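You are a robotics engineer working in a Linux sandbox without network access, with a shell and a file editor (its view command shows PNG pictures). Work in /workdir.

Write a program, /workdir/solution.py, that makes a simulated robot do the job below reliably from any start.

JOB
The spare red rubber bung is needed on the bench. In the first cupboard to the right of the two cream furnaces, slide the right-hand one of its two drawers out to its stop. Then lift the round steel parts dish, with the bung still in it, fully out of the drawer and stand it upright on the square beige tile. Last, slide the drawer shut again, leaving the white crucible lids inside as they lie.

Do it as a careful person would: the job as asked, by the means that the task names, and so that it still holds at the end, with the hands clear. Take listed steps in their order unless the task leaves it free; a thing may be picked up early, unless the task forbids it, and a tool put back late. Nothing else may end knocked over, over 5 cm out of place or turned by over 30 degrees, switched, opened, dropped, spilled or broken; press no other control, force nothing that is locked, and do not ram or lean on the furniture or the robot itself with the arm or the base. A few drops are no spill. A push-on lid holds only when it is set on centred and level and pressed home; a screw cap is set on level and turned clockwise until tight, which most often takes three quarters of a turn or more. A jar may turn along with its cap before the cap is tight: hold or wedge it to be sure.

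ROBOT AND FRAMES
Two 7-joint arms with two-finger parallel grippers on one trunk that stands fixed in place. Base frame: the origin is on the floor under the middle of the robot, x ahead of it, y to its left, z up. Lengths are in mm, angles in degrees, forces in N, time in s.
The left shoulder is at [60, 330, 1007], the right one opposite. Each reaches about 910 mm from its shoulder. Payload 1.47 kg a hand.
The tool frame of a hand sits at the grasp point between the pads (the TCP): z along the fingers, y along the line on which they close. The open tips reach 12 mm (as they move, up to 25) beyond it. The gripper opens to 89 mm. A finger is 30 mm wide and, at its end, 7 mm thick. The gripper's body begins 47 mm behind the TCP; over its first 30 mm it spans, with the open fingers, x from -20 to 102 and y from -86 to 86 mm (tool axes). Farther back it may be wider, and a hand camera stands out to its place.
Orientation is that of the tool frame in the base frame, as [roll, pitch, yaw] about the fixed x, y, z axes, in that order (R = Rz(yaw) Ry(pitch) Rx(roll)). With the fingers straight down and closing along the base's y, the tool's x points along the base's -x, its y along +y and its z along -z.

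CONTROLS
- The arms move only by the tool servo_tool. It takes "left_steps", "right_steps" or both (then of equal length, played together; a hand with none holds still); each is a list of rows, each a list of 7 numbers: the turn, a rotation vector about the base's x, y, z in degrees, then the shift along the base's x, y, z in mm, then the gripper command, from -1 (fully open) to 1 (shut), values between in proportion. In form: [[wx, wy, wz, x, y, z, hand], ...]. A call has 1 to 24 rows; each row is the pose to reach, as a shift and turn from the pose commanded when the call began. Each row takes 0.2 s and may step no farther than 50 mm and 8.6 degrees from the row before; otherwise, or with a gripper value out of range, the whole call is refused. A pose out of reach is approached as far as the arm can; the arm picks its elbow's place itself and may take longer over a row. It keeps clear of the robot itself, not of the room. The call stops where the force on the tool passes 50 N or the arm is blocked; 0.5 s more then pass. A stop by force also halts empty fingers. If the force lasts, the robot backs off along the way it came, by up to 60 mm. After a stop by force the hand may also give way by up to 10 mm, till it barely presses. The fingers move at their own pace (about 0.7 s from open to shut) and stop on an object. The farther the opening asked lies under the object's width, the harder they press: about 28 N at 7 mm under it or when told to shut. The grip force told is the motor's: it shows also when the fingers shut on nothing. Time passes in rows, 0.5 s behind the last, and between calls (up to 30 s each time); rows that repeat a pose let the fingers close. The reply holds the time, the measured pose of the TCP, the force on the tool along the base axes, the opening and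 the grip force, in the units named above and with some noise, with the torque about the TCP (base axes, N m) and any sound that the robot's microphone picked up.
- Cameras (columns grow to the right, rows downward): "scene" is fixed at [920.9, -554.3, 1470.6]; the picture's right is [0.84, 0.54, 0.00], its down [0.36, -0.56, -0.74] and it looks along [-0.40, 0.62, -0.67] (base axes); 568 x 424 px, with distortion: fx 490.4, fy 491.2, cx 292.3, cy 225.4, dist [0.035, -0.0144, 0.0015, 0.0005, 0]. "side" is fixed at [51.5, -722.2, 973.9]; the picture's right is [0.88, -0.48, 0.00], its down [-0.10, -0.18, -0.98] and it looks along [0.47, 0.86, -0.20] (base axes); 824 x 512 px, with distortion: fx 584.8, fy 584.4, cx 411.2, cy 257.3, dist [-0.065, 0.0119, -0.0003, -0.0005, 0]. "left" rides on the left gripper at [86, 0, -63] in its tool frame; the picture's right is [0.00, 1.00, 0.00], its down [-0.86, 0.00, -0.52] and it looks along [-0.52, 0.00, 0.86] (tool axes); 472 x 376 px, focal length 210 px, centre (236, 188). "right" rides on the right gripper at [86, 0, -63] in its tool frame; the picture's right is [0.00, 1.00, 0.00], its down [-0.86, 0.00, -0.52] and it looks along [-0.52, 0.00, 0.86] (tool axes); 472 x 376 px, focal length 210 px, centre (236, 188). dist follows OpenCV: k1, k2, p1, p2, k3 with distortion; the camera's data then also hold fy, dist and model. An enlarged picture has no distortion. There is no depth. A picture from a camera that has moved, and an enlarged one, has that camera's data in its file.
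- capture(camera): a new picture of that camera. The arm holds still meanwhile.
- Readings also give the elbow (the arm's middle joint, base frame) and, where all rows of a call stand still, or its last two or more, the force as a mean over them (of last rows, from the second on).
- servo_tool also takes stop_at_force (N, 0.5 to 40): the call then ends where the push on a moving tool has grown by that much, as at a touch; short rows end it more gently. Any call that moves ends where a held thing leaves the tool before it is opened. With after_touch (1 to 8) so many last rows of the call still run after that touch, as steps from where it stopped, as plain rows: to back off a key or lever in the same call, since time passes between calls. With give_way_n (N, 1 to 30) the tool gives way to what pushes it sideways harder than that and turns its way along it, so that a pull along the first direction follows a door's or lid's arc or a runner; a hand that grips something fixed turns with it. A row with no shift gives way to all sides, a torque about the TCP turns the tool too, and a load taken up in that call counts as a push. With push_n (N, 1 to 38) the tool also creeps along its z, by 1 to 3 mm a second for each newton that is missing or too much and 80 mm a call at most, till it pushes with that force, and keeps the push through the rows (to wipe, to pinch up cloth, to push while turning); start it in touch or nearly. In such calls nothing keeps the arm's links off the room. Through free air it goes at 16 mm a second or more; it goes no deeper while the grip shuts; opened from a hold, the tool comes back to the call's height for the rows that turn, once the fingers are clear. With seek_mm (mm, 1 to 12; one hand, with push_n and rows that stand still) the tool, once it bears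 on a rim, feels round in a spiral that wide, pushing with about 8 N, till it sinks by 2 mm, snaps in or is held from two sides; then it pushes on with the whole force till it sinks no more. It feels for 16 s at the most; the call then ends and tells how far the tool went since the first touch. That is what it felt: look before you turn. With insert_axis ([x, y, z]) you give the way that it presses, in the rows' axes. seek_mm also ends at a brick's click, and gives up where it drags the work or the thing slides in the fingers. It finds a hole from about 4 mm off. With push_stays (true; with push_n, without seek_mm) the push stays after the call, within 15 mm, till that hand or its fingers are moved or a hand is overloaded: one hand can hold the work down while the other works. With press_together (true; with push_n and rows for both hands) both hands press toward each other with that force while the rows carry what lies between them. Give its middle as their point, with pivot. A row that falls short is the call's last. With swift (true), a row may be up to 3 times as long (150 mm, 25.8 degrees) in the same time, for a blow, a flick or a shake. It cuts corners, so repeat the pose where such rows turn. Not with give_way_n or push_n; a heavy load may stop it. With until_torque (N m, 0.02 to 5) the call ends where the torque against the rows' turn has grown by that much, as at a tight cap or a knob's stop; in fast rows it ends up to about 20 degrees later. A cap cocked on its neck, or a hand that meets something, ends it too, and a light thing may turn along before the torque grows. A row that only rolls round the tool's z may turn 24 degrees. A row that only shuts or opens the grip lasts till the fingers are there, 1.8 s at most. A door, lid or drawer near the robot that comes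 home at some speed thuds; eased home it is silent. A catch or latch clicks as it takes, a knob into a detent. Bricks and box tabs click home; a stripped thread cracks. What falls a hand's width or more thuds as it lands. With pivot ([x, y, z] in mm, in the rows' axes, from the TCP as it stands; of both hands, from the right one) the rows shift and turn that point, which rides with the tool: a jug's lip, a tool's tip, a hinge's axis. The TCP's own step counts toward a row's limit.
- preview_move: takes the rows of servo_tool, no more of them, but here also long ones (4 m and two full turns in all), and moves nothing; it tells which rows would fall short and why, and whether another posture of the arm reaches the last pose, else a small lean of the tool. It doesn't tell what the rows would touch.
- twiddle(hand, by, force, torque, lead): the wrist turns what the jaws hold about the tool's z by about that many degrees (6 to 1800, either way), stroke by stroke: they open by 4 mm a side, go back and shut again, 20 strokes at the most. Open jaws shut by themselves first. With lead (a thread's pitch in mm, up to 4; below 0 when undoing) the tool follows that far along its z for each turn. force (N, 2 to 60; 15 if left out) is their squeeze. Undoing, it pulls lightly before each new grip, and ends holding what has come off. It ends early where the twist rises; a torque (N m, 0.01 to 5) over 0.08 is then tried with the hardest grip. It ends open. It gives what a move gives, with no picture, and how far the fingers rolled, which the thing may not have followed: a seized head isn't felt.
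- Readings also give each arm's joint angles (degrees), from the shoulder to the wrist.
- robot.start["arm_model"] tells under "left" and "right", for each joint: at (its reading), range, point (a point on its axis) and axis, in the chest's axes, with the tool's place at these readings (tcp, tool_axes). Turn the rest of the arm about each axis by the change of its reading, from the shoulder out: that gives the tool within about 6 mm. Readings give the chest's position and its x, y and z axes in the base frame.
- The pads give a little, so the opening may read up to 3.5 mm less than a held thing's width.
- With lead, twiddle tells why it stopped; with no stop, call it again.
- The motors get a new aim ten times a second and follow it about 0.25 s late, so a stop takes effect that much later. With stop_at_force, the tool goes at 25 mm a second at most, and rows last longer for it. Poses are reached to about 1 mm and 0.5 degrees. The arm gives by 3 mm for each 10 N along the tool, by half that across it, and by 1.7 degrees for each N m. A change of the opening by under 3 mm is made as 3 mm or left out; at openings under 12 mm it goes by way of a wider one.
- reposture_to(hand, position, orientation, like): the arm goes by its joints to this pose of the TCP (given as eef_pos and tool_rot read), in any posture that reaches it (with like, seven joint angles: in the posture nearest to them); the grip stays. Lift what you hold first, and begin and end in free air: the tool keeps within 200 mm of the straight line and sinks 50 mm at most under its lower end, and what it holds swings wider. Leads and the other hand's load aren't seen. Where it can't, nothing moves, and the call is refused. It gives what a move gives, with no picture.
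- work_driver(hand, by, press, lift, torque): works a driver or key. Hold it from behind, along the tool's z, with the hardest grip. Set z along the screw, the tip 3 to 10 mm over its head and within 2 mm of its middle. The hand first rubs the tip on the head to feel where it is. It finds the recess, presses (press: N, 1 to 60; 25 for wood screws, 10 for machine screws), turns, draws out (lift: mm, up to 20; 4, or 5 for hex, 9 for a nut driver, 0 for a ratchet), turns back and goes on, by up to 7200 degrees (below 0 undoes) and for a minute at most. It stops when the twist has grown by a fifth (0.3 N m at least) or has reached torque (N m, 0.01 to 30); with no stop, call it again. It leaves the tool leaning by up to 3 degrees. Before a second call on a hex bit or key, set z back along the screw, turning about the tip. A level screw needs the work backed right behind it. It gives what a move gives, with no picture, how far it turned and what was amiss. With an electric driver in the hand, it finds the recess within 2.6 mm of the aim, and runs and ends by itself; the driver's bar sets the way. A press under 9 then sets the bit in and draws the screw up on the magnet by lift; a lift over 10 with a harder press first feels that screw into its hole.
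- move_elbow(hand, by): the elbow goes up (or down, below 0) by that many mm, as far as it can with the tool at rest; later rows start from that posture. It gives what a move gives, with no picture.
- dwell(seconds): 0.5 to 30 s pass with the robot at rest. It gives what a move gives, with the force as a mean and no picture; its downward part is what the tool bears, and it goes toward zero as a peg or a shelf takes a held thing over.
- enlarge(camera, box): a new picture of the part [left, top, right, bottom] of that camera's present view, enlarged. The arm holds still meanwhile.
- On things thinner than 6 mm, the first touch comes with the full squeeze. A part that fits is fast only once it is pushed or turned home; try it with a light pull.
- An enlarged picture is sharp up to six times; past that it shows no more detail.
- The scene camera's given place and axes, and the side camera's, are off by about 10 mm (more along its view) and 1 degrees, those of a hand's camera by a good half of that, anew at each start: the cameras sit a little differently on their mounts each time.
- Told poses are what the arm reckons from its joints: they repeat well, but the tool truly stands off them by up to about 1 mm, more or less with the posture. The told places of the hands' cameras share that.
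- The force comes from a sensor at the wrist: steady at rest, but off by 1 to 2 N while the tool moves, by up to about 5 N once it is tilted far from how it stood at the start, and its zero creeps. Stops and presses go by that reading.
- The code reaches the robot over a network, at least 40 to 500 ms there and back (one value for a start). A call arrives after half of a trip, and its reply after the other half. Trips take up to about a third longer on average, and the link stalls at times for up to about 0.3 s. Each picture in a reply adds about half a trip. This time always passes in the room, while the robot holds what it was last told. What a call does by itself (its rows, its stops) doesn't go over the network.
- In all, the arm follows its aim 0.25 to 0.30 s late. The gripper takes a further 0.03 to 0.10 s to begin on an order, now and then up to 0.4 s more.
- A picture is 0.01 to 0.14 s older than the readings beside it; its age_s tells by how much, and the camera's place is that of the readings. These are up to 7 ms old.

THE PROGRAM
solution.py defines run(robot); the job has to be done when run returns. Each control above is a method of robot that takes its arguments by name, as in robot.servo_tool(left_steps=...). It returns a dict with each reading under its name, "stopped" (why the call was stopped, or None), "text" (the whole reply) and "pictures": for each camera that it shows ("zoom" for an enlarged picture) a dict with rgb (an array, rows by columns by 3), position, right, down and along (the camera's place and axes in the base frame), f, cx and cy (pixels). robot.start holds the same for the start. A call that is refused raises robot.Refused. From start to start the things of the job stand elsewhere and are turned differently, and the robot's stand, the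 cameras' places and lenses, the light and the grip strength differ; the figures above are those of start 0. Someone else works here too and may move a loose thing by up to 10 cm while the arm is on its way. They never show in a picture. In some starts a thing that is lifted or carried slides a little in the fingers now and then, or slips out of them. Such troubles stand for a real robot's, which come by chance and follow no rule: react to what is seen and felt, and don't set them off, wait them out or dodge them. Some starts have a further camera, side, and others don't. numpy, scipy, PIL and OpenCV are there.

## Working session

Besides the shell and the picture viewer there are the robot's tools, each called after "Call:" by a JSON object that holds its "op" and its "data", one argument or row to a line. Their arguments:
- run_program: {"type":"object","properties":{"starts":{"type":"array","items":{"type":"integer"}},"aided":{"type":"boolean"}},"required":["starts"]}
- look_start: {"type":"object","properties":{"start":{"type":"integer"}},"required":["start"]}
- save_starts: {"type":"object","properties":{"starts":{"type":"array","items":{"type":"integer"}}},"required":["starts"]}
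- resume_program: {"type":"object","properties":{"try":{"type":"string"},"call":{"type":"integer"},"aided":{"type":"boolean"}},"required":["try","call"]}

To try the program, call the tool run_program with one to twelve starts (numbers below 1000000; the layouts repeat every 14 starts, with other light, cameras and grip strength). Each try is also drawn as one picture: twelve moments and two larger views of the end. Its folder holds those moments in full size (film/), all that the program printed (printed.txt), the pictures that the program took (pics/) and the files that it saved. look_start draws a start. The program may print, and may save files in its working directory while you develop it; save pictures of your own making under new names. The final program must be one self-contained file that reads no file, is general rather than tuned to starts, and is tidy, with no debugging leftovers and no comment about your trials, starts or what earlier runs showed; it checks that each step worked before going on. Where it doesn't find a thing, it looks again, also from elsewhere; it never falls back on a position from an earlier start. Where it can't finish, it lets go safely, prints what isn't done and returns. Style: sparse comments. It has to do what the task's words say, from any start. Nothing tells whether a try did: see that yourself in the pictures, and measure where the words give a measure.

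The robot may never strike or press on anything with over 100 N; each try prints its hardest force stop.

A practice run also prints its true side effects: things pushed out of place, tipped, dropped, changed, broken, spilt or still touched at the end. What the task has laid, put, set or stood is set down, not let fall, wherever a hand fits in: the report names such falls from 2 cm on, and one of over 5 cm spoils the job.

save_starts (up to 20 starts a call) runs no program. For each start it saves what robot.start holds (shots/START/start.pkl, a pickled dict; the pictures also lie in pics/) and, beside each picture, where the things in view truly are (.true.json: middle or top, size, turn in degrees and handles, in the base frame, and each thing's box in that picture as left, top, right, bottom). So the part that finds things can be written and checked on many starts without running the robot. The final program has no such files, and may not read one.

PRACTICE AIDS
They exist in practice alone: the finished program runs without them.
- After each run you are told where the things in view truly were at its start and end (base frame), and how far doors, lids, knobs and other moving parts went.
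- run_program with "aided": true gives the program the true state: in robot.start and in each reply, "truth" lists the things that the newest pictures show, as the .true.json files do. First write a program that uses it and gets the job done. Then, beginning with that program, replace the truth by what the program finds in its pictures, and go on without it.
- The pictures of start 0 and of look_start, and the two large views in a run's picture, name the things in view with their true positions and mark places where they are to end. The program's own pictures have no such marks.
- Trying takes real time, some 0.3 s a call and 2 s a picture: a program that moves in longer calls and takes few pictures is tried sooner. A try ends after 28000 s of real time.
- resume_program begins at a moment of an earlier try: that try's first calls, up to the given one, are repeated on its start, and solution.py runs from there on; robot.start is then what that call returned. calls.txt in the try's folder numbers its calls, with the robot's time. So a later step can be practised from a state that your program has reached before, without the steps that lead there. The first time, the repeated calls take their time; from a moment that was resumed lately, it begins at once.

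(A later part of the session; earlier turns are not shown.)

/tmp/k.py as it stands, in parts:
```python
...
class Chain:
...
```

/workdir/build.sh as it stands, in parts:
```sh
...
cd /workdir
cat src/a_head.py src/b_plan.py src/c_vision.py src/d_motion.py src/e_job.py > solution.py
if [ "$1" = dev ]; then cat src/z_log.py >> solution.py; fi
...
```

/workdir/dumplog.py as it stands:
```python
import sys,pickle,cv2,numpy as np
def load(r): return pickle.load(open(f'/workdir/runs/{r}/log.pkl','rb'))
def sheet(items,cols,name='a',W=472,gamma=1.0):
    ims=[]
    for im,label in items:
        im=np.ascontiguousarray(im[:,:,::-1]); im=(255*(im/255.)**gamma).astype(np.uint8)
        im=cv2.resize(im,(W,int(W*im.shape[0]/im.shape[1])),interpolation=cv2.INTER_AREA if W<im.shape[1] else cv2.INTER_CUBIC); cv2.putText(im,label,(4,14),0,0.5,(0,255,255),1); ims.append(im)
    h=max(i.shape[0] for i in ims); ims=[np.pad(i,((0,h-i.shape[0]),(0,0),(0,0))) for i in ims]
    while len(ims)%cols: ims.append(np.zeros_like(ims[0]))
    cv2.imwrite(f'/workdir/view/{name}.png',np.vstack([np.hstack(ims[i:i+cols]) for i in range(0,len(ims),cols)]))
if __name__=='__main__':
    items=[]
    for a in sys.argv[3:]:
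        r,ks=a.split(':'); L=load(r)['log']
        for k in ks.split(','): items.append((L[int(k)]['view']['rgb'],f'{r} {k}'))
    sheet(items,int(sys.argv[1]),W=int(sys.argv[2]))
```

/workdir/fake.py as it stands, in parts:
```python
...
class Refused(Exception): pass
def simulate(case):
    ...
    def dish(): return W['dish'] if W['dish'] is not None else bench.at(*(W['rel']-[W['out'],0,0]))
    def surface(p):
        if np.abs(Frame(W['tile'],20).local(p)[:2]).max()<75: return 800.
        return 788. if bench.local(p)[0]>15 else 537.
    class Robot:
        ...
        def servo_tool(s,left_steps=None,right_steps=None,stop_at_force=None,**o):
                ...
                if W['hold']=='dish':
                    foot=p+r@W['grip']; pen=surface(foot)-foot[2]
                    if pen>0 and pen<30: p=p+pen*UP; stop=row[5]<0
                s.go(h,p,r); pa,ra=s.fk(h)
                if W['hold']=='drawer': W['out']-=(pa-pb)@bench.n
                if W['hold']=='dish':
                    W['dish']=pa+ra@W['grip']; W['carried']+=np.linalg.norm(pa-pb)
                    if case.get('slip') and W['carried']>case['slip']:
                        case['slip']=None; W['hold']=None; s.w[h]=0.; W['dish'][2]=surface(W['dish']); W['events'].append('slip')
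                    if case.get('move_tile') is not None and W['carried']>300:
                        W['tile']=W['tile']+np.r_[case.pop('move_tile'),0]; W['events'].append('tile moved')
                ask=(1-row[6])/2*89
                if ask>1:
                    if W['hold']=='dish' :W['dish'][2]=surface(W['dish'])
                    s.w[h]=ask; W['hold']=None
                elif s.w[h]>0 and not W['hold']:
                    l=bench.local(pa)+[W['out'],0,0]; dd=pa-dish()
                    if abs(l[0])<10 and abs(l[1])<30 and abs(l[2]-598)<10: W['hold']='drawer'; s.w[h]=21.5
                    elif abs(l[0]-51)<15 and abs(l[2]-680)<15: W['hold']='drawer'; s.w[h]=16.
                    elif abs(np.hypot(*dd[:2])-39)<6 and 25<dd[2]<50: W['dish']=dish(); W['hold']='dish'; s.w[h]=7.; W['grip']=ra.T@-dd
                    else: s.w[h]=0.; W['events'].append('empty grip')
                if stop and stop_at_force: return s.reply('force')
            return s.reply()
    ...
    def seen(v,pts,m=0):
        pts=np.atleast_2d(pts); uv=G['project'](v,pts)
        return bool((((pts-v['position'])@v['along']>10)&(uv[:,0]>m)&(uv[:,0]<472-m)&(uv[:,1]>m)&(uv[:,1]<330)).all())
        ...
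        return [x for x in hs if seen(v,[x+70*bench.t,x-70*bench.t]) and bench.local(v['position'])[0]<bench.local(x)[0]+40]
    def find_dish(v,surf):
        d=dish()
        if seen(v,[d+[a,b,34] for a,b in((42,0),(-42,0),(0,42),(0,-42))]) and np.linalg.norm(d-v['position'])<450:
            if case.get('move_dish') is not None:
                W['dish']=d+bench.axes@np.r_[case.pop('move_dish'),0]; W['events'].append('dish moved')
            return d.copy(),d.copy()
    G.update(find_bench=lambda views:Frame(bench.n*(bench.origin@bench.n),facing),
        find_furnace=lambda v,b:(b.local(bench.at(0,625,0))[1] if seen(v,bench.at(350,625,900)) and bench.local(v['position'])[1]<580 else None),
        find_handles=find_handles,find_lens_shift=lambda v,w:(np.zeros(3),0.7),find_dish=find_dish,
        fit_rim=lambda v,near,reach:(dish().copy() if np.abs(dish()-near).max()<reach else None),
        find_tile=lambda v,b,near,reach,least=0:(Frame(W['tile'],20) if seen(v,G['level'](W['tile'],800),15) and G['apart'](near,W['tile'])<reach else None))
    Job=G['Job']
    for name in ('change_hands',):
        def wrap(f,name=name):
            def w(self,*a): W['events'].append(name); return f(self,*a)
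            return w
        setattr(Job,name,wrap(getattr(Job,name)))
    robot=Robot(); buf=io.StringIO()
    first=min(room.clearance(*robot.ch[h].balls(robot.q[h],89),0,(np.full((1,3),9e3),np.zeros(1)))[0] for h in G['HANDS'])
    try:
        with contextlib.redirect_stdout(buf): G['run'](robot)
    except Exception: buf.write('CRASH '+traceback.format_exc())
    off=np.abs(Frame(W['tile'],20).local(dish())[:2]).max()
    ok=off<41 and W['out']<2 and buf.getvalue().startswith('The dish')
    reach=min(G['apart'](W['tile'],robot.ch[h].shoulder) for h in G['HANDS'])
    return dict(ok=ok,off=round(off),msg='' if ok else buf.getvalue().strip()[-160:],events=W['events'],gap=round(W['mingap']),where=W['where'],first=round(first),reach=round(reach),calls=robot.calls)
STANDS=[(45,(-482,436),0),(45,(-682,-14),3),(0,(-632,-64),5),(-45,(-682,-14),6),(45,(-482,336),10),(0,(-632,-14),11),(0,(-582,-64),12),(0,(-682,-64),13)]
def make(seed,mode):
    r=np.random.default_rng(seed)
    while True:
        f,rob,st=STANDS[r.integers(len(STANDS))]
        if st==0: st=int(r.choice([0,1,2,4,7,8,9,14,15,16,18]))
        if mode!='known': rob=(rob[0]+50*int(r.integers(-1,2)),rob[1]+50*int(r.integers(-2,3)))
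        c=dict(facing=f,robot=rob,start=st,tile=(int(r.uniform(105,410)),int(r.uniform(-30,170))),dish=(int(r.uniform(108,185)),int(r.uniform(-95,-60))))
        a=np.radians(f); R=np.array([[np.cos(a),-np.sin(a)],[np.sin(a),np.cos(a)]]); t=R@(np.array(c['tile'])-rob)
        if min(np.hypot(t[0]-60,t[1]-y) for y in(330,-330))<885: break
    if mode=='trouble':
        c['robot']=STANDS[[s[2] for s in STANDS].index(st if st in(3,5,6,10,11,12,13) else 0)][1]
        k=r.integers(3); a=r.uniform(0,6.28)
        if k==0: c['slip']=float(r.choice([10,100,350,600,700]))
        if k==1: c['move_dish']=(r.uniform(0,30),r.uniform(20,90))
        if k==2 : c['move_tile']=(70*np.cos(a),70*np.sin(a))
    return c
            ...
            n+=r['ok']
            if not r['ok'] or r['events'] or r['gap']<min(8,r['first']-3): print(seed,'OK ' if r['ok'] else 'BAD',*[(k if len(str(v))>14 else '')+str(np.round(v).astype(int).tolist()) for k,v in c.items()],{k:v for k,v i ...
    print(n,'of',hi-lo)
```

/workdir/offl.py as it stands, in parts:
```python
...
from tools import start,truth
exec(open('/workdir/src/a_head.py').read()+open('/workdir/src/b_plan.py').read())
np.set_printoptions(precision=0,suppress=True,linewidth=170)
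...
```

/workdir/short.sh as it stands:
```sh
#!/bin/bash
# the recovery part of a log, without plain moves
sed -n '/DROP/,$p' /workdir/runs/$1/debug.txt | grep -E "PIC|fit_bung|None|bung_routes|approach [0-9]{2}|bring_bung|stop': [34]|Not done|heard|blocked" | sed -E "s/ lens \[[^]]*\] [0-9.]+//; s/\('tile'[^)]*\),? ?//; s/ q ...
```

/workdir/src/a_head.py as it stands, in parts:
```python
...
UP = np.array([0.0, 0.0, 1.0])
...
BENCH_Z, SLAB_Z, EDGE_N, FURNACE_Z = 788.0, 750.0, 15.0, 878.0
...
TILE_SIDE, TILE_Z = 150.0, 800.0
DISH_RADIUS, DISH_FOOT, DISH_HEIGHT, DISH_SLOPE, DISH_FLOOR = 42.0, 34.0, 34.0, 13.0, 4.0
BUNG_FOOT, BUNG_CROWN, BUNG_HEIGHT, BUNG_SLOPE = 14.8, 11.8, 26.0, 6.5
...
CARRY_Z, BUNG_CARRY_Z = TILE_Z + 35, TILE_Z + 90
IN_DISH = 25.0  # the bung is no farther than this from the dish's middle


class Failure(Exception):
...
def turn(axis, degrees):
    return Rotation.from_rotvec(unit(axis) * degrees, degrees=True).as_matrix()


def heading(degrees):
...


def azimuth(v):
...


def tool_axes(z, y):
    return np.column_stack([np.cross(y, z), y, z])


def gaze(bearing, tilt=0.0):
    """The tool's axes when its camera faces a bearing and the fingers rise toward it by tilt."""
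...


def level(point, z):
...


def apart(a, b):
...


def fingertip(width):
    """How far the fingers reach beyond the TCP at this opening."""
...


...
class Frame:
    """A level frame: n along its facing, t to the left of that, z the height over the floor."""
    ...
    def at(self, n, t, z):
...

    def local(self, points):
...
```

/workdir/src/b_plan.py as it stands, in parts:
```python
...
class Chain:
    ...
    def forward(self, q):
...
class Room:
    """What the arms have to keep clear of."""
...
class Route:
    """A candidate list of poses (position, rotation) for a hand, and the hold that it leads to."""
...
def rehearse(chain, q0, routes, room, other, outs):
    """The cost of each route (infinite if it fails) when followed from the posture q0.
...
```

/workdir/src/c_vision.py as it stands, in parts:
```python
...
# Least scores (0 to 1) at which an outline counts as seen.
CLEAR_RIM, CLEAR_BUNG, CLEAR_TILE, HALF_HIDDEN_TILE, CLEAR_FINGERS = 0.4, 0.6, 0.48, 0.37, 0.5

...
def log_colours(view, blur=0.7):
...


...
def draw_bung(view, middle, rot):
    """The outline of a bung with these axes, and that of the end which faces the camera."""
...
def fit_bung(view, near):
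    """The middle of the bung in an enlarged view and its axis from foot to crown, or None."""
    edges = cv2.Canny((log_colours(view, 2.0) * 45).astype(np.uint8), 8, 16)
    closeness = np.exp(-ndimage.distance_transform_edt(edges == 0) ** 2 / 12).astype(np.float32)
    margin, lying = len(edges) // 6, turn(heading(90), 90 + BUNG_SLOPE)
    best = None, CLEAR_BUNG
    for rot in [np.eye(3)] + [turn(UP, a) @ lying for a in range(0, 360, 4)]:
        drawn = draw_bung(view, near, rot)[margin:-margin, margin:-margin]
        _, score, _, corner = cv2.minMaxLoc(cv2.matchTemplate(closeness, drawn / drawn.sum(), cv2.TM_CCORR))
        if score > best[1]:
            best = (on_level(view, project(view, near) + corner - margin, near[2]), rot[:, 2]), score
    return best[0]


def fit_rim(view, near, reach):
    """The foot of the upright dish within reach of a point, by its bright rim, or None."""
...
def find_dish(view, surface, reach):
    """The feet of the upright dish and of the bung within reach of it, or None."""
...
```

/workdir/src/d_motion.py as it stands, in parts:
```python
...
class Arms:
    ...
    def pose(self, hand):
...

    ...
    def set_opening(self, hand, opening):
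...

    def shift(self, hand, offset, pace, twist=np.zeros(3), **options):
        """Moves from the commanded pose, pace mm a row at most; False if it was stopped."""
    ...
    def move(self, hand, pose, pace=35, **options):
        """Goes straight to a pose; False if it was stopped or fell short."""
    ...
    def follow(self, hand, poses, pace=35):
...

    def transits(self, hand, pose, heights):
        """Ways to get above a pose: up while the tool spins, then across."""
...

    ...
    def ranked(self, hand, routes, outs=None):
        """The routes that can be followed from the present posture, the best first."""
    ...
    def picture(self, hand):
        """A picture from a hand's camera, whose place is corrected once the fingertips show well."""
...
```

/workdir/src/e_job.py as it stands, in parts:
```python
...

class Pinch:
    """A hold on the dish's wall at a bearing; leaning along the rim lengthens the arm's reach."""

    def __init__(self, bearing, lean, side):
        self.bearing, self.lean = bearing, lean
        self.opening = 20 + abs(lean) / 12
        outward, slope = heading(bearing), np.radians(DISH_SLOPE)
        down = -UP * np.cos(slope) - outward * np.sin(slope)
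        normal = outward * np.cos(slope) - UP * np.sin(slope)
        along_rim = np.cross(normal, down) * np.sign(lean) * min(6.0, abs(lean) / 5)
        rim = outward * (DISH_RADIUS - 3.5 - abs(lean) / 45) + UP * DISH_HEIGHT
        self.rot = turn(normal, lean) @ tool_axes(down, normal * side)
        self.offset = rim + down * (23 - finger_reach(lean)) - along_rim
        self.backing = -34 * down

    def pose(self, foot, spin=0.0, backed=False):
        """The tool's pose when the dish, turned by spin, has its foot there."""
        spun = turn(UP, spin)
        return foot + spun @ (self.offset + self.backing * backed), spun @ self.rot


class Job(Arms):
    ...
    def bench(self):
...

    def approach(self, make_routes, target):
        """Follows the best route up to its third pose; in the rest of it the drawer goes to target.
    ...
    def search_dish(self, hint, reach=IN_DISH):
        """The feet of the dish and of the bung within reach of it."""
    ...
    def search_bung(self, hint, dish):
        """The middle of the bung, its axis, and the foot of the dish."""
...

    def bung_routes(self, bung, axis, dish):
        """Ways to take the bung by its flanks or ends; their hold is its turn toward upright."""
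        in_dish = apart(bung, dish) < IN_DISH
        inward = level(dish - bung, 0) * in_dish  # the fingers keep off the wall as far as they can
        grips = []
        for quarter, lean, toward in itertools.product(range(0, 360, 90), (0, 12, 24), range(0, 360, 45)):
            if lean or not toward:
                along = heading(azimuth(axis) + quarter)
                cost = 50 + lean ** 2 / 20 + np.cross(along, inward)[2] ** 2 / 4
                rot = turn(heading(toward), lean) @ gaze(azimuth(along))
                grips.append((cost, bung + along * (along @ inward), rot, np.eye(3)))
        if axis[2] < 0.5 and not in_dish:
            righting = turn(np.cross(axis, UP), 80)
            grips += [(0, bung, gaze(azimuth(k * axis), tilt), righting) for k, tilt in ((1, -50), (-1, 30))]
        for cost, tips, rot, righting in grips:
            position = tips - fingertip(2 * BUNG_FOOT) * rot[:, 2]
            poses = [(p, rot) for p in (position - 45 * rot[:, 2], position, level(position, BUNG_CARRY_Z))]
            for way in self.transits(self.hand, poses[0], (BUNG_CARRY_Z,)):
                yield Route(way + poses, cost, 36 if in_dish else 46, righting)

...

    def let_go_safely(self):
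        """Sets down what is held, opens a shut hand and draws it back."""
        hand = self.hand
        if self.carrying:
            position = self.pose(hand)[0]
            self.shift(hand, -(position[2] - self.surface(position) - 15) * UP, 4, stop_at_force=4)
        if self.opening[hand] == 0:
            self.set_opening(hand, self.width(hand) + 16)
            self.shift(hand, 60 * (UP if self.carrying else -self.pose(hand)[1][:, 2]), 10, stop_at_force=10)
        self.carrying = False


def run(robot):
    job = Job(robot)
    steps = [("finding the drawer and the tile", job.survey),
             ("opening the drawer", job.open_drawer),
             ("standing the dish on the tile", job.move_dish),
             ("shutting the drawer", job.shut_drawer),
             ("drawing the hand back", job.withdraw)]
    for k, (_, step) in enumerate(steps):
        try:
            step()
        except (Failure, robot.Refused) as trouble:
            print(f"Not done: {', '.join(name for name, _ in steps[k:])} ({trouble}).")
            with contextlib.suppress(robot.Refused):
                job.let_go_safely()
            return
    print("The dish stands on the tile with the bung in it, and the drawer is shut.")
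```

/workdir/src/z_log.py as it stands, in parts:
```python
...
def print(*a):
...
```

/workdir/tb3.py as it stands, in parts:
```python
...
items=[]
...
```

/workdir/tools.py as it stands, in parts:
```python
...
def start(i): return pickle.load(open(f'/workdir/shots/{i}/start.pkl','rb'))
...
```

```bash
cd /workdir && cp -r src src_v3 && cat tools.py | head -50 && python3 - <<'E'
import json,glob,numpy as np
for s in range(14):
    T={}
    for f in glob.glob(f'shots/{s}/pics/*.true.json'):
        d=json.load(open(f))
        for x in (d if isinstance(d,list) else d.get('things',d)):
            T[x['name']]=x
    if s==0: print(json.dumps(T)[:1500])
    print(s,{k:v.get('centre') for k,v in T.items()})
E
./short.sh 019_start3; cat tb3.py
```

```text
import pickle, json, glob, numpy as np, cv2
from scipy.spatial.transform import Rotation as Ro
np.set_printoptions(precision=2,suppress=True,linewidth=160)
def start(i): return pickle.load(open(f'/workdir/shots/{i}/start.pkl','rb'))
def truth(i):
    th={}
    for f in glob.glob(f'/workdir/shots/{i}/pics/*.true.json'):
        for t in json.load(open(f))['things']: th[t['name']]=t
    return th
def loadpic(path):
    p=json.load(open(path.replace('.png','.json')))
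    for k in('position','right','down','along'): p[k]=np.array(p[k],float)
    p['rgb']=cv2.imread(path)[:,:,::-1].copy()
    return p
def proj(p,X):
    X=np.asarray(X,float); d=X-p['position']
    z=d@p['along']; x=d@p['right']/z; y=d@p['down']/z
    if 'dist' in p:
        k1,k2,p1,p2,k3=p['dist']; r2=x*x+y*y; g=1+k1*r2+k2*r2**2+k3*r2**3
        x,y=x*g+2*p1*x*y+p2*(r2+2*x*x), y*g+p1*(r2+2*y*y)+2*p2*x*y
    return np.stack([p['cx']+p['f']*x,p['cy']+p.get('fy',p['f'])*y],-1)
def ray(p,uv):
    uv=np.asarray(uv,float).reshape(-1,1,2)
    K=np.array([[p['f'],0,p['cx']],[0,p.get('fy',p['f']),p['cy']],[0,0,1]])
    n=cv2.undistortPoints(uv,K,np.array(p.get('dist',np.zeros(5)),float)).reshape(-1,2)
    return n[:,:1]*p['right']+n[:,1:]*p['down']+p['along']
def onz(p,uv,z):
    r=ray(p,uv); return p['position']+r*((z-p['position'][2])/r[:,2])[:,None]
def ortho(p,O,a,b,w,h,s=1.0):
    u,v=np.meshgrid(np.arange(w)*s,np.arange(h)*s)
    X=np.asarray(O,float)+u[...,None]*np.asarray(a,float)+v[...,None]*np.asarray(b,float)
    uv=proj(p,X).astype(np.float32)
    uv[((X-p['position'])@p['along'])<1]=-10
    return cv2.remap(p['rgb'],uv[...,0],uv[...,1],cv2.INTER_LINEAR)
def save(name,im): cv2.imwrite('/workdir/view/'+name+'.png',np.ascontiguousarray(im[:,:,::-1]))
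{"right furnace right drawer": {"name": "right furnace right drawer", "centre": [785.0, 169.0, 576.0], "handles": [[649.0, 33.0, 598.0]], "moves": "slides", "axis": [-0.71, -0.71, 0.0], "now": 0.0, "shut_open": [0.0, 360.0], "box": [134, 131, 220, 221]}, "cooling tile": {"name": "cooling tile", "centre": [810.0, 414.0, 794.0], "size": [150.0, 150.0, 12.0], "yaw": 13.0, "tilt": 0, "foot_top_z": [788.0, 800.0], "box": [278, 269, 329, 319]}, "right furnace latch": {"name": "right furnace latch", "centre": [236.0, 545.0, 1066.0], "handles": [[214.0, 530.0, 1066.0]], "moves": "turns", "axis": [0.71, 0.71, 0.0], "pivot": [282.0, 560.0, 1066.0], "now": -0.0, "shut_open": [0.0, 120.0]}, "spare thermocouple": {"name": "spare thermocouple", "centre": [616.0, 622.0, 792.0], "size": [262.0, 63.0, 9.0], "yaw": 35.0, "tilt": 0, "foot_top_z": [786.0, 797.0], "box": [430, 169, 472, 242]}}
0 {'right furnace right drawer': [785.0, 169.0, 576.0], 'cooling tile': [810.0, 414.0, 794.0], 'right furnace latch': [236.0, 545.0, 1066.0], 'spare thermocouple': [616.0, 622.0, 792.0]}
1 {'right furnace right drawer': [785.0, 169.0, 576.0], 'cooling tile': [937.0, 295.0, 794.0], 'right furnace latch': [236.0, 545.0, 1066.0]}
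2 {'right furnace right drawer': [785.0, 169.0, 576.0], 'cooling tile': [866.0, 369.0, 794.0], 'right furnace latch': [236.0, 545.0, 1066.0]}
3 {'right furnace right drawer': [609.0, 629.0, 576.0], 'cooling tile': [614.0, 768.0, 794.0]}
4 {'right furnace right drawer': [785.0, 169.0, 576.0], 'cooling tile': [919.0, 337.0, 794.0], 'right furnace latch': [236.0, 545.0, 1066.0]}
5 {'right furnace right drawer': [825.0, 64.0, 576.0], 'cooling tile': [743.0, 56.0, 794.0]}
6 {'right furnace right drawer': [629.0, -608.0, 576.0], 'cooling tile': [685.0, -544.0, 794.0]}
7 {'right furnace right drawer': [785.0, 169.0, 576.0], 'cooling tile': [885.0, 369.0, 794.0], 'right furnace latch': [236.0, 545.0, 1066.0]}
8 {'right furnace right drawer': [785.0, 169.0, 576.0], 'cooling tile': [875.0, 286.0, 794.0], 'right furnace latch': [236.0, 545.0, 1066.0]}
9 {'right furnace right drawer': [785.0, 169.0, 576.0], 'cooling tile': [775.0, 334.0, 794.0], 'right furnace latch': [236.0, 545.0, 1066.0]}
10 {'right furnace right drawer': [715.0, 240.0, 576.0], 'cooling tile': [701.0, 450.0, 794.0]}
11 {'right furnace right drawer': [825.0, 14.0, 576.0], 'cooling tile': [890.0, 148.0, 794.0]}
12 {'right furnace right drawer': [775.0, 64.0, 576.0], 'cooling tile': [739.0, 183.0, 794.0], 'right furnace latch': [652.0, 719.0, 1066.0]}
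13 {'right furnace right drawer': [875.0, 64.0, 576.0], 'cooling tile': [909.0, 185.0, 794.0]}
 105.2 l 3 423 329.8 777.3 F 0.3 -0.3 -0.7 w 12 0.1 heard:thud heard: thud
 PIC 5 search_dish dish 432 338 554 0 bung 432 353 553 96
 PIC 6 search_bung dish 432 338 554 0 bung 432 353 553 96
 SEE fit_bung 429.55 355.15 554. 0.03 0.99 -0.11
 PLAN left approach 204 -> 41 50
 PIC 7 near dish 432 338 554 0 bung 432 353 553 96
 130.4 l 12 {stop: 4} 431.8 337.5 578.7 F -0.1 0.1 -0.1 w 36 0 
 PLAN left bring_bung 121 -> 104 -9
 145.6 l 12 {stop: 4} 421 718.5 826.2 F 0.6 0.2 0.1 w 25.5 26.5 
 PIC 8 search_bung dish 433 338 554 0 bung 408 711 800 96
 SEE fit_bung 406.77 709.99 801. -0.84 -0.53 -0.11
 PLAN left approach 210 -> 114 0
 167.2 l 12 {stop: 4} 396.3 703.5 822.8 F -1 1.7 0.1 w 46 0 
 PLAN left bring_bung 121 -> 34 0
 179.7 l 12 {stop: 4} 392.5 736 822.8 F -1.2 -0.4 -0.8 w 23.5 26.4 TOUCH 
 PIC 9 search_bung dish 433 338 554 0 bung 379 742 801 0
 SEE fit_bung 377.27 740.9 801. 0. 0. 1.
 PLAN left approach 204 -> 85 50
 195.5 l 12 {stop: 4} 377.5 740.2 825.1 F -0.3 0.4 -0.1 w 46 0.1 
 PLAN left bring_bung 11 -> 5 0
 PIC 10 near dish 433 338 554 0 bung 429 327 598 0
 211.7 l 12 {stop: 4} 431.5 338.4 579.4 F 0.2 0.2 -0.5 w 22.8 26.7 TOUCH 
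 PIC 11 search_bung dish 433 338 554 0 bung 431 337 554 0
 SEE fit_bung 429.45 339.22 554. 0. 0. 1.
 PIC 12 search_dish dish 433 338 554 0 bung 431 337 554 0
 PLAN left approach 238 -> 167 0
 PIC 13 take_dish bring_dish move_dish dish 433 338 554 0 bung 431 337 554 0
 235.6 l 9 {stop: 4} 441.5 376.5 572.6 F 1.1 0.4 -0.2 w 20 0.1 
 PIC 14 aim_at_tile bring_dish move_dish dish 607 757 849 5 bung 609 755 849 5
 252.8 l 24 {stop: 3} 575.9 763.2 839.6 F -0.4 1.2 0.4 w 6.5 26.6 TOUCH 
 PIC 15 search_dish dish 613 770 817 0 bung 616 768 817 0
 PLAN left approach 180 -> 17 7
 PLAN left approach 120 -> 12 5
 PIC 16 views_of_handle first_found locate_handle dish 613 770 817 0 
 PIC 17 views_of_handle first_found locate_handle dish 613 770 817 0 bung 616 768 817 0
import glob,sys,numpy as np,cv2,time
from dumplog import load,sheet
from scipy import ndimage
import solution as S
items=[]
for d in sorted(sum((glob.glob(f'runs/{r}_start*') for r in sys.argv[1:]),[])):
    for k,e in enumerate(load(d[5:])['log']):
        v=e.get('zoom')
        if not v: continue
        near=e['near']; b=[x for x in e['truth'] or [] if x['name']=='rubber bung']
        edges=cv2.Canny((S.log_colours(v,2.0)*45).astype(np.uint8),8,16)
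        cl=np.exp(-ndimage.distance_transform_edt(edges==0)**2/12).astype(np.float32)
        m=len(edges)//6; ly=S.turn(S.heading(90),96.5); sc=[]
        for rot in [np.eye(3)]+[S.turn(S.UP,a)@ly for a in range(0,360,4)]:
            dr=S.draw_bung(v,near,rot)[m:-m,m:-m]; sc.append(cv2.matchTemplate(cl,dr/dr.sum(),cv2.TM_CCORR).max())
        sc=np.array(sc); j=sc[1:].argmax(); rev=max(sc[1+(j+45+q)%90] for q in range(-5,6))
        t=time.time(); r=S.fit_bung(v,near); t=time.time()-t
        print(d[5:],k,'tilt',b[0]['tilt'] if b else '?','up %.2f ly %.2f@%d rev %.2f'%(sc[0],sc[1+j],4*j,rev),'err %.1f'%S.apart(r[0],b[0]['centre']) if r and b else None)
        im=v['rgb'].copy(); im[edges>0]=(0,255,0)
        if r:
            rot=np.eye(3) if r[1][2]>.5 else S.turn(S.UP,S.azimuth(r[1]))@ly
            im[S.draw_bung(v,r[0],rot)>0]=(255,255,0)
        items.append((im,f'{d[9:]} {k}'))
print(t); sheet(items,min(6,len(items)),W=220)
```

```bash
cd /workdir && python3 - <<'E'
import re
p='src/e_job.py'; s=open(p).read()
a=s.index('    def bung_routes(self'); b=s.index('    def let_go_safely')
new='''    def bung_picks(self, bung, along, dish):
        """Ways to lift the bung with the fingers closing across a direction."""
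        in_dish = apart(bung, dish) < IN_DISH
        tips = bung - 2 * UP + in_dish * along * (along @ (dish - bung))  # well off the dish's wall
        for lean, leaning in leanings(12) if in_dish else leanings(12, 24):
            rot = leaning @ gaze(azimuth(along))
            grip = tips - fingertip(2 * BUNG_FOOT) * rot[:, 2]
            poses = [(p, rot) for p in (grip + 45 * UP, grip, level(grip, BUNG_CARRY_Z))]
            cost = lean ** 2 / 20 + in_dish * apart(tips, dish) ** 2 / 2
            for way in self.transits(self.hand, poses[0], (BUNG_CARRY_Z,)):
                yield Route(way + poses, cost, 36 if in_dish else 46)

    def bung_set_downs(self, axis, closing, dish):
        """(cost, turn, place): a standing bung goes into the dish, a fallen one onto the bench."""
        spins = [turn(UP, a) for a in range(0, 360, 45)]
        if tilt_of(axis) < STANDING:
            for spin, (lean, leaning) in itertools.product(spins, leanings(12, 24)):
                yield lean, leaning @ spin, dish + DISH_FLOOR * UP
            return
        for tip, t in itertools.product((0, 45, 75), range(-250, 251, 100)):
            tipping = turn(closing, tip)
            tilt = tilt_of(tipping @ axis)
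            stands = tilt < STANDING
            place = self.bench.at(60 if stands else 120, t, BENCH_Z)  # the tipped hand overhangs the edge
            free = min(apart(place, self.tile.origin), apart(place, dish)) > TILE_SIDE
            if free and (stands or abs(tilt - 90 - BUNG_SLOPE) < 15):
                for spin in spins:
                    yield tip / 5 + 80 * (not stands), spin @ tipping, place

    def bung_routes(self, bung, axis, dish):
        for quarter in range(0, 360, 90):
            picks = self.bung_picks(bung, heading(azimuth(axis) + quarter), dish)
            for pick in self.ranked(self.hand, list(picks))[:3]:
                grip, rot = pick.poses[3]
                for cost, turned, place in self.bung_set_downs(axis, rot[:, 1], dish):
                    down = place + BUNG_HEIGHT / 2 * UP + turned @ (grip - bung)
                    poses = [(p, turned @ rot) for p in (level(down, BUNG_CARRY_Z), down)]
                    yield Route(pick.poses + poses, pick.cost + cost, pick.opening)

    def reach_down(self, pose, dish):
        """Goes down to a pose, in the dish as it shows from here; True if it got there."""
        position, rot = pose
        rim = fit_rim(self.picture(self.hand), dish, 20) if apart(position, dish) < IN_DISH else None
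        if rim is not None:
            position = position + rim - dish
        self.follow(self.hand, [(position + 35 * UP, rot)])
        self.move(self.hand, (position, rot), 3, stop_at_force=4)
        return np.linalg.norm(self.pose(self.hand)[0] - position) < 8

    def bring_bung(self, bung, axis, dish):
        """One go at moving the bung; gives where to look for it afterwards."""
        route = self.approach(lambda: self.bung_routes(bung, axis, dish), self.out)
        hand, (grip, lifted, over, down) = self.hand, route.poses[3:]
        gripped = self.reach_down(grip, dish) and self.set_opening(hand, 0) > BUNG_CROWN
        if gripped and all(map(self.carry, (lifted, over, (down[0] + 45 * UP, down[1])))):
            self.reach_down(down, dish)
        position, rot = self.pose(hand)
        self.set_opening(hand, 36)
        self.carrying = False
        self.shift(hand, 50 * UP, 10)
        return position + fingertip(0) * rot[:, 2]

    def tidy_after_fall(self, hint):
        """Stands the bung in the dish again, if it can be got at there; gives the dish's foot."""
        dish, bung = self.search_dish(hint, 150)
        with contextlib.suppress(Failure):
            for _ in range(7):
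                bung, axis, dish = self.search_bung(bung, dish)
                if tilt_of(axis) < STANDING and apart(bung, dish) < IN_DISH:
                    self.fallen = False
                    break
                bung = self.bring_bung(bung, axis, dish)
        self.let_go_safely()
        return dish

'''
s=s[:a]+new+s[b:]
s=s.replace('''class Pinch:''','''def leanings(*angles):
    """(angle, rotation) for no lean, and for these leans to every side."""
    return [(0, np.eye(3))] + [(a, turn(heading(b), a)) for a in angles for b in range(0, 360, 45)]


class Pinch:''')
s=s.replace('''    print("The dish stands on the tile with the bung in it, and the drawer is shut.")''','''    print("The dish stands on the tile with the bung in it, and the drawer is shut.")
    if job.fallen:
        print("Not done: standing the bung up again after its fall.")''')
open(p,'w').write(s)

p='src/a_head.py'; s=open(p).read()
s=s.replace('''IN_DISH = 25.0  # the bung is no farther than this from the dish's middle
''','''IN_DISH = 25.0  # the bung is no farther than this from the dish's middle
STANDING = 32.0  # let go with less tilt than this, the bung settles on its foot
''')
s=s.replace('''def tool_axes(z, y):''','''def tilt_of(v):
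    return np.degrees(np.arctan2(np.hypot(v[0], v[1]), v[2]))


def tool_axes(z, y):''')
open(p,'w').write(s)

p='src/c_vision.py'; s=open(p).read()
s=s.replace('''    margin, lying = len(edges) // 6, turn(heading(90), 90 + BUNG_SLOPE)
    best = None, CLEAR_BUNG
    for rot in [np.eye(3)] + [turn(UP, a) @ lying for a in range(0, 360, 4)]:
''','''    margin = len(edges) // 6
    best = None, CLEAR_BUNG
    for tilt, bearing in [(0, 0), (180, 0), *itertools.product((52, 90 + BUNG_SLOPE), range(0, 360, 4))]:
        rot = turn(UP, bearing) @ turn(heading(90), tilt)
''')
open(p,'w').write(s)
E
cat src/a_head.py src/b_plan.py src/c_vision.py src/d_motion.py src/e_job.py > cur.py
cat > tb4.py <<'E'
import glob,sys,numpy as np,cv2,time
from dumplog import load,sheet
from scipy import ndimage
import cur as S
items=[]
for d in sorted(sum((glob.glob(f'runs/{r}_start*') for r in sys.argv[1:]),[])):
    for k,e in enumerate(load(d[5:])['log']):
        v=e.get('zoom')
        if not v: continue
        near=e['near']; b=[x for x in e['truth'] or [] if x['name']=='rubber bung']
        edges=cv2.Canny((S.log_colours(v,2.0)*45).astype(np.uint8),8,16)
        cl=np.exp(-ndimage.distance_transform_edt(edges==0)**2/12).astype(np.float32)
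        m=len(edges)//6; out=[]
        for tilt in (0,52,96.5,180):
            sc=[]
            for a in (range(0,360,4) if 0<tilt<180 else [0]):
                dr=S.draw_bung(v,near,S.turn(S.UP,a)@S.turn(S.heading(90),tilt))[m:-m,m:-m]; sc.append(cv2.matchTemplate(cl,dr/dr.sum(),cv2.TM_CCORR).max())
            out.append(max(sc))
        t=time.time(); r=S.fit_bung(v,near); t=time.time()-t
        print(d[5:],k,'tilt',b[0]['tilt'] if b else '?',np.round(out,2),'->',round(S.tilt_of(r[1])) if r else None,'err %.1f'%S.apart(r[0],b[0]['centre']) if r and b else None)
        im=v['rgb'].copy(); im[edges>0]=(0,255,0)
        if r:
            rot=S.turn(S.UP,S.azimuth(r[1]))@S.turn(S.heading(90),S.tilt_of(r[1]))
            im[S.draw_bung(v,r[0],rot)>0]=(255,255,0)
        items.append((im,f'{d[9:]} {k}'))
print(t); sheet(items,min(8,len(items)),W=170)
E
timeout 560 python3 tb4.py 019
```

```text
019_start0 6 tilt 96 [0.47 0.65 0.85 0.52] -> 96 err 1.3
019_start0 8 tilt 96 [0.44 0.52 0.89 0.46] -> 96 err 0.7
019_start0 9 tilt 96 [0.45 0.53 0.89 0.49] -> 96 err 0.6
019_start0 10 tilt 96 [0.46 0.51 0.91 0.5 ] -> 96 err 0.5
019_start0 11 tilt 96 [0.45 0.52 0.9  0.48] -> 96 err 0.9
019_start0 12 tilt 96 [0.45 0.53 0.92 0.49] -> 96 err 0.2
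019_start0 13 tilt 96 [0.47 0.53 0.89 0.5 ] -> 96 err 0.2
019_start13 6 tilt 54 [0.39 0.85 0.76 0.48] -> 52 err 4.0
019_start2 6 tilt 180 [0.42 0.61 0.59 0.93] -> 180 err 3.2
019_start2 7 tilt 180 [0.44 0.57 0.58 0.95] -> 180 err 3.0
019_start2 8 tilt 180 [0.4  0.57 0.54 0.88] -> 180 err 3.6
019_start2 9 tilt 180 [0.43 0.59 0.56 0.95] -> 180 err 3.6
019_start2 10 tilt 180 [0.42 0.58 0.58 0.82] -> 180 err 3.8
019_start2 12 tilt ? [0.3  0.44 0.51 0.58] -> None None
019_start3 6 tilt 96 [0.55 0.59 0.86 0.55] -> 96 err 3.3
019_start3 8 tilt 96 [0.38 0.49 0.9  0.53] -> 96 err 1.6
019_start3 9 tilt 0 [0.88 0.53 0.58 0.38] -> 0 err 2.1
019_start3 11 tilt 0 [0.91 0.54 0.57 0.53] -> 0 err 2.7
019_start4 6 tilt 96 [0.5  0.56 0.91 0.58] -> 96 err 2.1
019_start4 8 tilt 96 [0.43 0.57 0.87 0.6 ] -> 96 err 1.0
019_start4 10 tilt 96 [0.46 0.58 0.89 0.61] -> 96 err 1.8
019_start4 12 tilt 96 [0.45 0.62 0.92 0.55] -> 96 err 1.1
019_start4 14 tilt 96 [0.43 0.64 0.92 0.53] -> 96 err 1.4
019_start4 16 tilt 96 [0.43 0.66 0.91 0.53] -> 96 err 0.8
019_start4 18 tilt 96 [0.49 0.58 0.93 0.67] -> 96 err 1.9
019_start5 6 tilt 0 [0.91 0.57 0.59 0.55] -> 0 err 3.2
019_start8 6 tilt 96 [0.53 0.58 0.84 0.57] -> 96 err 1.1
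019_start8 8 tilt 96 [0.46 0.55 0.9  0.6 ] -> 96 err 2.0
019_start8 10 tilt 96 [0.54 0.66 0.92 0.65] -> 96 err 1.3
019_start8 12 tilt 96 [0.56 0.71 0.91 0.62] -> 96 err 2.6
019_start8 14 tilt 96 [0.55 0.69 0.88 0.59] -> 96 err 1.6
019_start8 16 tilt 96 [0.41 0.5  0.92 0.53] -> 96 err 1.0
019_start8 17 tilt 0 [0.86 0.37 0.4  0.6 ] -> 0 err 0.8
019_start9 6 tilt 96 [0.52 0.64 0.93 0.6 ] -> 96 err 2.0
019_start9 8 tilt 96 [0.37 0.47 0.87 0.48] -> 96 err 1.0
019_start9 9 tilt 0 [0.86 0.41 0.42 0.48] -> 0 err 1.4
0.5424721240997314
```

```bash
cd /workdir && sed -i 's/CLEAR_FINGERS = 0.4, 0.6, 0.48/CLEAR_FINGERS = 0.4, 0.72, 0.48/' src/c_vision.py && python3 - <<'E'
s=open('fake.py').read()
s=s.replace("    def surface(p):","""    def bung(): return W['bung'] if W.get('bung') is not None else dish()+W.get('brel',np.array([0,0,17.]))
    W['axis']=np.array([0,0,1.])
    def surface(p):""")
s=s.replace("""W['events'].append('slip')""","""W['events'].append('slip')
                        tilt,az,off=case.get('topple',(0,0,(0,0))); W['axis']=turn(UP,az)@turn([0,1,0],tilt)@UP; W['brel']=np.r_[off,17.]
                        if np.hypot(*off)>25: W['bung']=dish()+np.r_[off,13.]
                if W['hold']=='bung':
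                    W['bung']=pa+ra@W['grip']; W['axis']=ra@W['baxis']
                if W['hold']=='dish':""")
s=s.replace("""                    s.w[h]=ask; W['hold']=None""","""                    if W['hold']=='bung':
                        t=G['tilt_of'](W['axis']); W['events'].append('set%d'%t)
                        W['axis']=UP if t<45 else turn(UP,G['azimuth'](W['axis']))@turn([0,1,0],96.5)@UP
                        if G['apart'](W['bung'],dish())<25: W['brel']=np.r_[(W['bung']-dish())[:2],17.]; W['bung']=None
                        else: W['bung'][2]=surface(W['bung'])+13
                    s.w[h]=ask; W['hold']=None""")
s=s.replace("""                    elif abs(np.hypot(*dd[:2])-39)<6""","""                    elif np.linalg.norm(pa+24*ra[:,2]-bung())<16: W['bung']=bung(); W['hold']='bung'; s.w[h]=25.; W['grip']=ra.T@(bung()-pa); W['baxis']=ra.T@W['axis']
                    elif abs(np.hypot(*dd[:2])-39)<6""")
s=s.replace("def find_dish(v,surf):\n        d=dish()\n        if ","def find_dish(v,surf,reach):\n        d=dish()\n        if G['apart'](d,bung())<reach and ")
s=s.replace("return d.copy(),d.copy()","return d.copy(),G['level'](bung(),d[2])")
s=s.replace("    Job=G['Job']","""    G.update(find_bung=lambda v,surf:[G['level'](bung(),surface(bung()))] if seen(v,bung(),20) else [],fit_bung=lambda z,near:(bung().copy(),W['axis'].copy()))
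    G['Arms'].enlarged=lambda self,hand,view,point,radius:view
    Job=G['Job']""")
s=s.replace("ok=off<41 and","ok=W['axis'][2]>.99 and W.get('bung') is None and off<41 and")
s=s.replace("    if mode=='trouble':","""    if mode=='fall':
        c['robot']=STANDS[[s[2] for s in STANDS].index(st if st in(3,5,6,10,11,12,13) else 0)][1]
        c['slip']=float(r.choice([100,100,100,640])); a=r.uniform(0,6.28); d=r.uniform(0,15)
        c['topple']=(int(r.choice([96,96,96,96,52,180])),int(r.uniform(0,360)),(round(d*np.cos(a)),round(d*np.sin(a))))
        if r.random()<0.15: c['topple']=(96,c['topple'][1],tuple(np.round(R@[r.uniform(-20,60),r.uniform(62,90)])))
        if r.random()<0.3: c['dish']=(int(r.uniform(104,130)),int(r.uniform(-130,-95)))
    if mode=='trouble':""")
s=s.replace("*[(k if len(str(v))>14 else '')+str(np.round(v).astype(int).tolist()) for k,v in c.items()]","*[str(v).replace('np.float64','').replace(' ','') for k,v in c.items()]")
open('fake.py','w').write(s)
E
grep -n "topple" -B3 -A8 fake.py | sed -n 1,40p; time timeout 570 python3 fake.py fall 0 10 2
```

```text
68-                    W['dish']=pa+ra@W['grip']; W['carried']+=np.linalg.norm(pa-pb)
69-                    if case.get('slip') and W['carried']>case['slip']:
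70-                        case['slip']=None; W['hold']=None; s.w[h]=0.; W['dish'][2]=surface(W['dish']); W['events'].append('slip')
71:                        tilt,az,off=case.get('topple',(0,0,(0,0))); W['axis']=turn(UP,az)@turn([0,1,0],tilt)@UP; W['brel']=np.r_[off,17.]
72-                        if np.hypot(*off)>25: W['bung']=dish()+np.r_[off,13.]
73-                if W['hold']=='bung':
74-                    W['bung']=pa+ra@W['grip']; W['axis']=ra@W['baxis']
75-                if W['hold']=='dish':
76-                    if case.get('move_tile') is not None and W['carried']>300:
77-                        W['tile']=W['tile']+np.r_[case.pop('move_tile'),0]; W['events'].append('tile moved')
78-                ask=(1-row[6])/2*89
79-                if ask>1:
--
141-    if mode=='fall':
142-        c['robot']=STANDS[[s[2] for s in STANDS].index(st if st in(3,5,6,10,11,12,13) else 0)][1]
143-        c['slip']=float(r.choice([100,100,100,640])); a=r.uniform(0,6.28); d=r.uniform(0,15)
144:        c['topple']=(int(r.choice([96,96,96,96,52,180])),int(r.uniform(0,360)),(round(d*np.cos(a)),round(d*np.sin(a))))
145:        if r.random()<0.15: c['topple']=(96,c['topple'][1],tuple(np.round(R@[r.uniform(-20,60),r.uniform(62,90)])))
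146-        if r.random()<0.3: c['dish']=(int(r.uniform(104,130)),int(r.uniform(-130,-95)))
147-    if mode=='trouble':
148-        c['robot']=STANDS[[s[2] for s in STANDS].index(st if st in(3,5,6,10,11,12,13) else 0)][1]
149-        k=r.integers(3); a=r.uniform(0,6.28)
150-        if k==0: c['slip']=float(r.choice([10,100,350,600,700]))
151-        if k==1: c['move_dish']=(r.uniform(0,30),r.uniform(20,90))
152-        if k==2 : c['move_tile']=(70*np.cos(a),70*np.sin(a))
153-    return c
0 BAD 0 (-582,-64) 12 (117,-26) (126,-128) 100.0 (96,336,(-9,-7)) {'off': 365, 'msg': "Not done: standing the dish on the tile, shutting the drawer, drawing the hand back (the dish wasn't found upright with the bung in it).", 'events': ['slip', 'set95', 'set96', 'set96', 'set96', 'set96', 'set96', 'set96'], 'gap': 13, 'first': 242, 'reach': 703, 'calls': 128}
1 BAD -45 (-682,-14) 6 (148,159) (132,-80) 640.0 (96,9,(3,-5)) {'off': 52, 'msg': "Not done: standing the dish on the tile, shutting the drawer, drawing the hand back (the dish wasn't found upright with the bung in it).", 'events': ['slip', 'set96', 'set96', 'set96', 'set96', 'set96', 'set96', 'set96'], 'gap': 25, 'first': 195, 'reach': 663, 'calls': 130}
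2 OK  0 (-632,-64) 5 (121,24) (158,-75) 100.0 (96,152,(-9,4)) {'off': 0, 'events': ['slip', 'set96', 'set21', 'set0'], 'gap': 21, 'first': 205, 'reach': 734, 'calls': 112}
3 BAD 45 (-682,-14) 3 (153,116) (120,-105) 640.0 (96,265,(-8,4)) {'off': 17, 'msg': "Not done: standing the dish on the tile, shutting the drawer, drawing the hand back (the dish wasn't found upright with the bung in it).", 'events': ['slip', 'set96', 'set96', 'set96', 'set96', 'set96', 'set96', 'set96'], 'gap': 17, 'first': 157, 'reach': 563, 'calls': 131}
4 OK  45 (-482,336) 10 (158,144) (149,-63) 100.0 (96,354,(-11,5)) {'off': 0, 'events': ['slip', 'set20', 'set0'], 'gap': 20, 'first': 63, 'reach': 528, 'calls': 97}
5 OK  0 (-632,-14) 11 (262,27) (115,-95) 640.0 (96,359,(-1,0)) {'off': 0, 'events': ['slip', 'set96', 'set23', 'set0'], 'gap': 10, 'first': 221, 'reach': 883, 'calls': 113}
6 OK  -45 (-682,-14) 6 (217,44) (184,-72) 100.0 (96,44,((78.0),(10.0))) {'off': 0, 'events': ['slip', 'set20', 'set0'], 'gap': 15, 'first': 195, 'reach': 671, 'calls': 100}
7 OK  0 (-632,-64) 5 (294,167) (124,-89) 640.0 (96,185,(1,0)) {'off': 0, 'events': ['slip', 'set21', 'set0'], 'gap': 21, 'first': 205, 'reach': 872, 'calls': 96}
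8 OK  0 (-632,-14) 11 (202,127) (108,-123) 640.0 (96,172,(-5,2)) {'off': 24, 'events': ['slip', 'set94', 'elbow', 'change_hands', 'elbow', 'set23', 'set11'], 'gap': 19, 'first': 221, 'reach': 797, 'calls': 115}
9 BAD -45 (-682,-14) 6 (288,125) (104,-100) 100.0 (96,157,(9,-11)) {'off': 0, 'msg': 'The dish stands on the tile with the bung in it, and the drawer is shut.\nNot done: standing the bung up again after its fall.', 'events': ['slip', 'elbow', 'change_hands', 'elbow', 'elbow', 'change_hands', 'elbow', 'elbow', 'change_hands', 'elbow', 'elbow', 'elbow', 'elbow', 'elbow', 'change_hands', 'elbow', 'elbow'], 'gap': 14, 'first': 195, 'reach': 769, 'calls': 89}
6 of 10
real	1m25.799s
user	2m30.027s
sys	0m7.674s
```

```bash
cd /workdir && cat > flipt.py <<'E'
"""Which flips are feasible, from a looking posture, for each stand and each azimuth of the bung."""
import sys,itertools,numpy as np,os
os.environ['OMP_NUM_THREADS']=os.environ['OPENBLAS_NUM_THREADS']='1'
from tools import start
import fake
G={'__name__':'x'}; exec(fake.SRC,G); globals().update({k:v for k,v in G.items() if not k.startswith('__')})
def case(a):
    (facing,(rn,rt),st),hand=a
    bench=Frame(-(turn(UP,facing)@[rn,rt,0]),facing); room=Room(bench,625); S=start(st); ch=Chain(S,hand)
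    q=np.array(S[hand+'_joint angles'],float)[None]
    other=(np.full((1,3),9e3),np.zeros(1))
    ts=range(-250,251,50); t0=min(ts,key=lambda t:abs(apart(bench.at(100,t,0),ch.shoulder)-600))
    spot=bench.at(100,t0,BENCH_Z+13)
    out=[f'{facing} {rn,rt} {hand} shoulder {np.round(bench.local(ch.shoulder)[:2])} spot t {t0}']
    for az in range(0,360,45):
        axis=turn(UP,facing+az)@turn([0,1,0],96.5)@UP; res={}
        for k,pick in itertools.product((1,-1),(-50,-30,0,30,50)):
            rot=gaze(azimuth(k*axis),pick); grip=spot-24*rot[:,2]; rs=[]
            p0,r0=[x[0] for x in ch.forward(q)[:2]]
            for sp0 in (0,100,-100):
                way=[(level(p0,1000),r0@turn(UP,sp0)),(level(grip,900),rot),(grip+45*UP,rot),(grip,rot),(level(grip,890),rot)]
                for spin,t,n in itertools.product(range(0,360,30),range(-250,251,100),(55,)):
                    T=turn(UP,spin)@turn(np.cross(axis,UP),72); down=bench.at(n,t,BENCH_Z+15)+T@(grip-spot)
                    rs.append(Route(way+[(level(down,890),T@rot),(down,T@rot)],0,46))
            c=rehearse(ch,q[0],rs,room,other,[360]*8)
            if np.isfinite(c).any(): res[k*100+0,pick]=(int(np.isfinite(c).sum()),int(c.min()))
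        out.append(f'   {az:3d} '+' '.join(f'{"+" if k>0 else "-"}{p:+d}:{n}/{c}' for (k,p),(n,c) in res.items()))
    return '\n'.join(out)
if __name__=='__main__':
    from multiprocessing import Pool
    S=fake.STANDS
    with Pool(2) as p:
        for r in p.imap(case,[(S[0],'left'),(S[1],'left'),(S[3],'right'),(S[6],'left'),(S[7],'left'),(S[4],'left')]): print(r,flush=True)
E
time timeout 570 python3 flipt.py
```

```text
45 (-482, 436) left shoulder [-206.  627.] spot t 100
     0 +-30:24/8 ++0:23/21 ++30:6/38 --30:2/35 -+0:10/21 -+30:33/28
    45 +-50:49/33 +-30:27/5 ++0:27/34
    90 +-50:60/34 +-30:24/5 ++0:22/20
   135 +-50:33/46 +-30:9/6 ++0:9/35 -+30:37/29
   180 +-50:26/16 +-30:3/7 ++0:1/42 -+30:47/9 -+50:47/21
   225 -+0:7/45 -+30:59/26
   270 -+0:21/27
   315 -+0:13/36
45 (-682, -14) left shoulder [-406.  177.] spot t -150
     0 --30:2/81 -+0:12/41
    45 ++0:14/42 -+0:19/40 -+30:96/27
    90 +-50:49/42 +-30:13/7 ++0:11/40 ++30:5/62 --30:1/88 -+0:14/42 -+30:77/26
   135 +-30:16/6 ++0:14/41 -+30:54/30
   180 +-50:116/9 +-30:19/6 ++0:18/45
   225 +-50:100/31 +-30:12/11 ++0:16/47 -+0:4/62
   270 +-30:6/28 ++0:10/52 ++30:2/94 -+0:10/34 -+30:45/28
   315 -+0:12/41
-45 (-682, -14) right shoulder [-406. -205.] spot t 100
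     0 --30:3/73 -+0:16/40
    45 -+0:13/42
    90 +-30:5/28 ++0:10/58 -+0:8/42 -+30:46/28
   135 +-50:98/30 +-30:12/12 ++0:16/43 -+0:5/44
   180 +-50:112/9 +-30:18/7 ++0:18/47
   225 +-30:16/6 ++0:15/41 -+30:56/29
   270 +-50:50/38 +-30:13/6 ++0:11/40 ++30:5/64 --30:2/75 -+0:17/40 -+30:72/25
   315 ++0:15/42 -+0:22/40 -+30:92/26
0 (-582, -64) left shoulder [-522.  266.] spot t 250
     0 ++0:6/105 -+0:2/86
    45 ++0:8/104 -+0:2/90
    90 +-50:28/62 +-30:16/56 ++0:4/128
   135 +-50:22/61 +-30:11/65 ++0:2/126
   180 +-30:4/54 -+0:8/71 -+30:29/38 -+50:36/55
   225 +-50:40/34 +-30:4/61 ++0:7/73 -+0:12/66 -+30:32/53
   270 ++0:6/74 -+0:8/71 -+30:17/84
   315 -+0:9/69
0 (-682, -64) left shoulder [-622.  266.] spot t 250
     0 --30:2/49
    45 
    90 
   135 +-50:28/32 +-30:23/5
   180 +-50:20/11 +-30:9/5 -+50:14/23
   225 +-50:13/37 +-30:9/7 -+30:44/27
   270 
   315 
45 (-482, 336) left shoulder [-206.  527.] spot t 0
     0 +-30:15/15 ++0:25/21 ++30:6/39 --30:2/35 -+0:12/21 -+30:42/29
    45 +-50:60/34 +-30:28/5 ++0:28/35
    90 +-50:53/36 +-30:29/5 ++0:25/20
   135 +-30:12/6 ++0:11/35 -+30:21/41
   180 +-50:35/15 +-30:4/7 ++0:2/42 -+30:50/8 -+50:56/20
   225 -+0:6/45 -+30:71/26
   270 -+0:18/36
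   315 -+0:15/39
real	0m56.352s
user	1m40.519s
sys	0m7.977s
```

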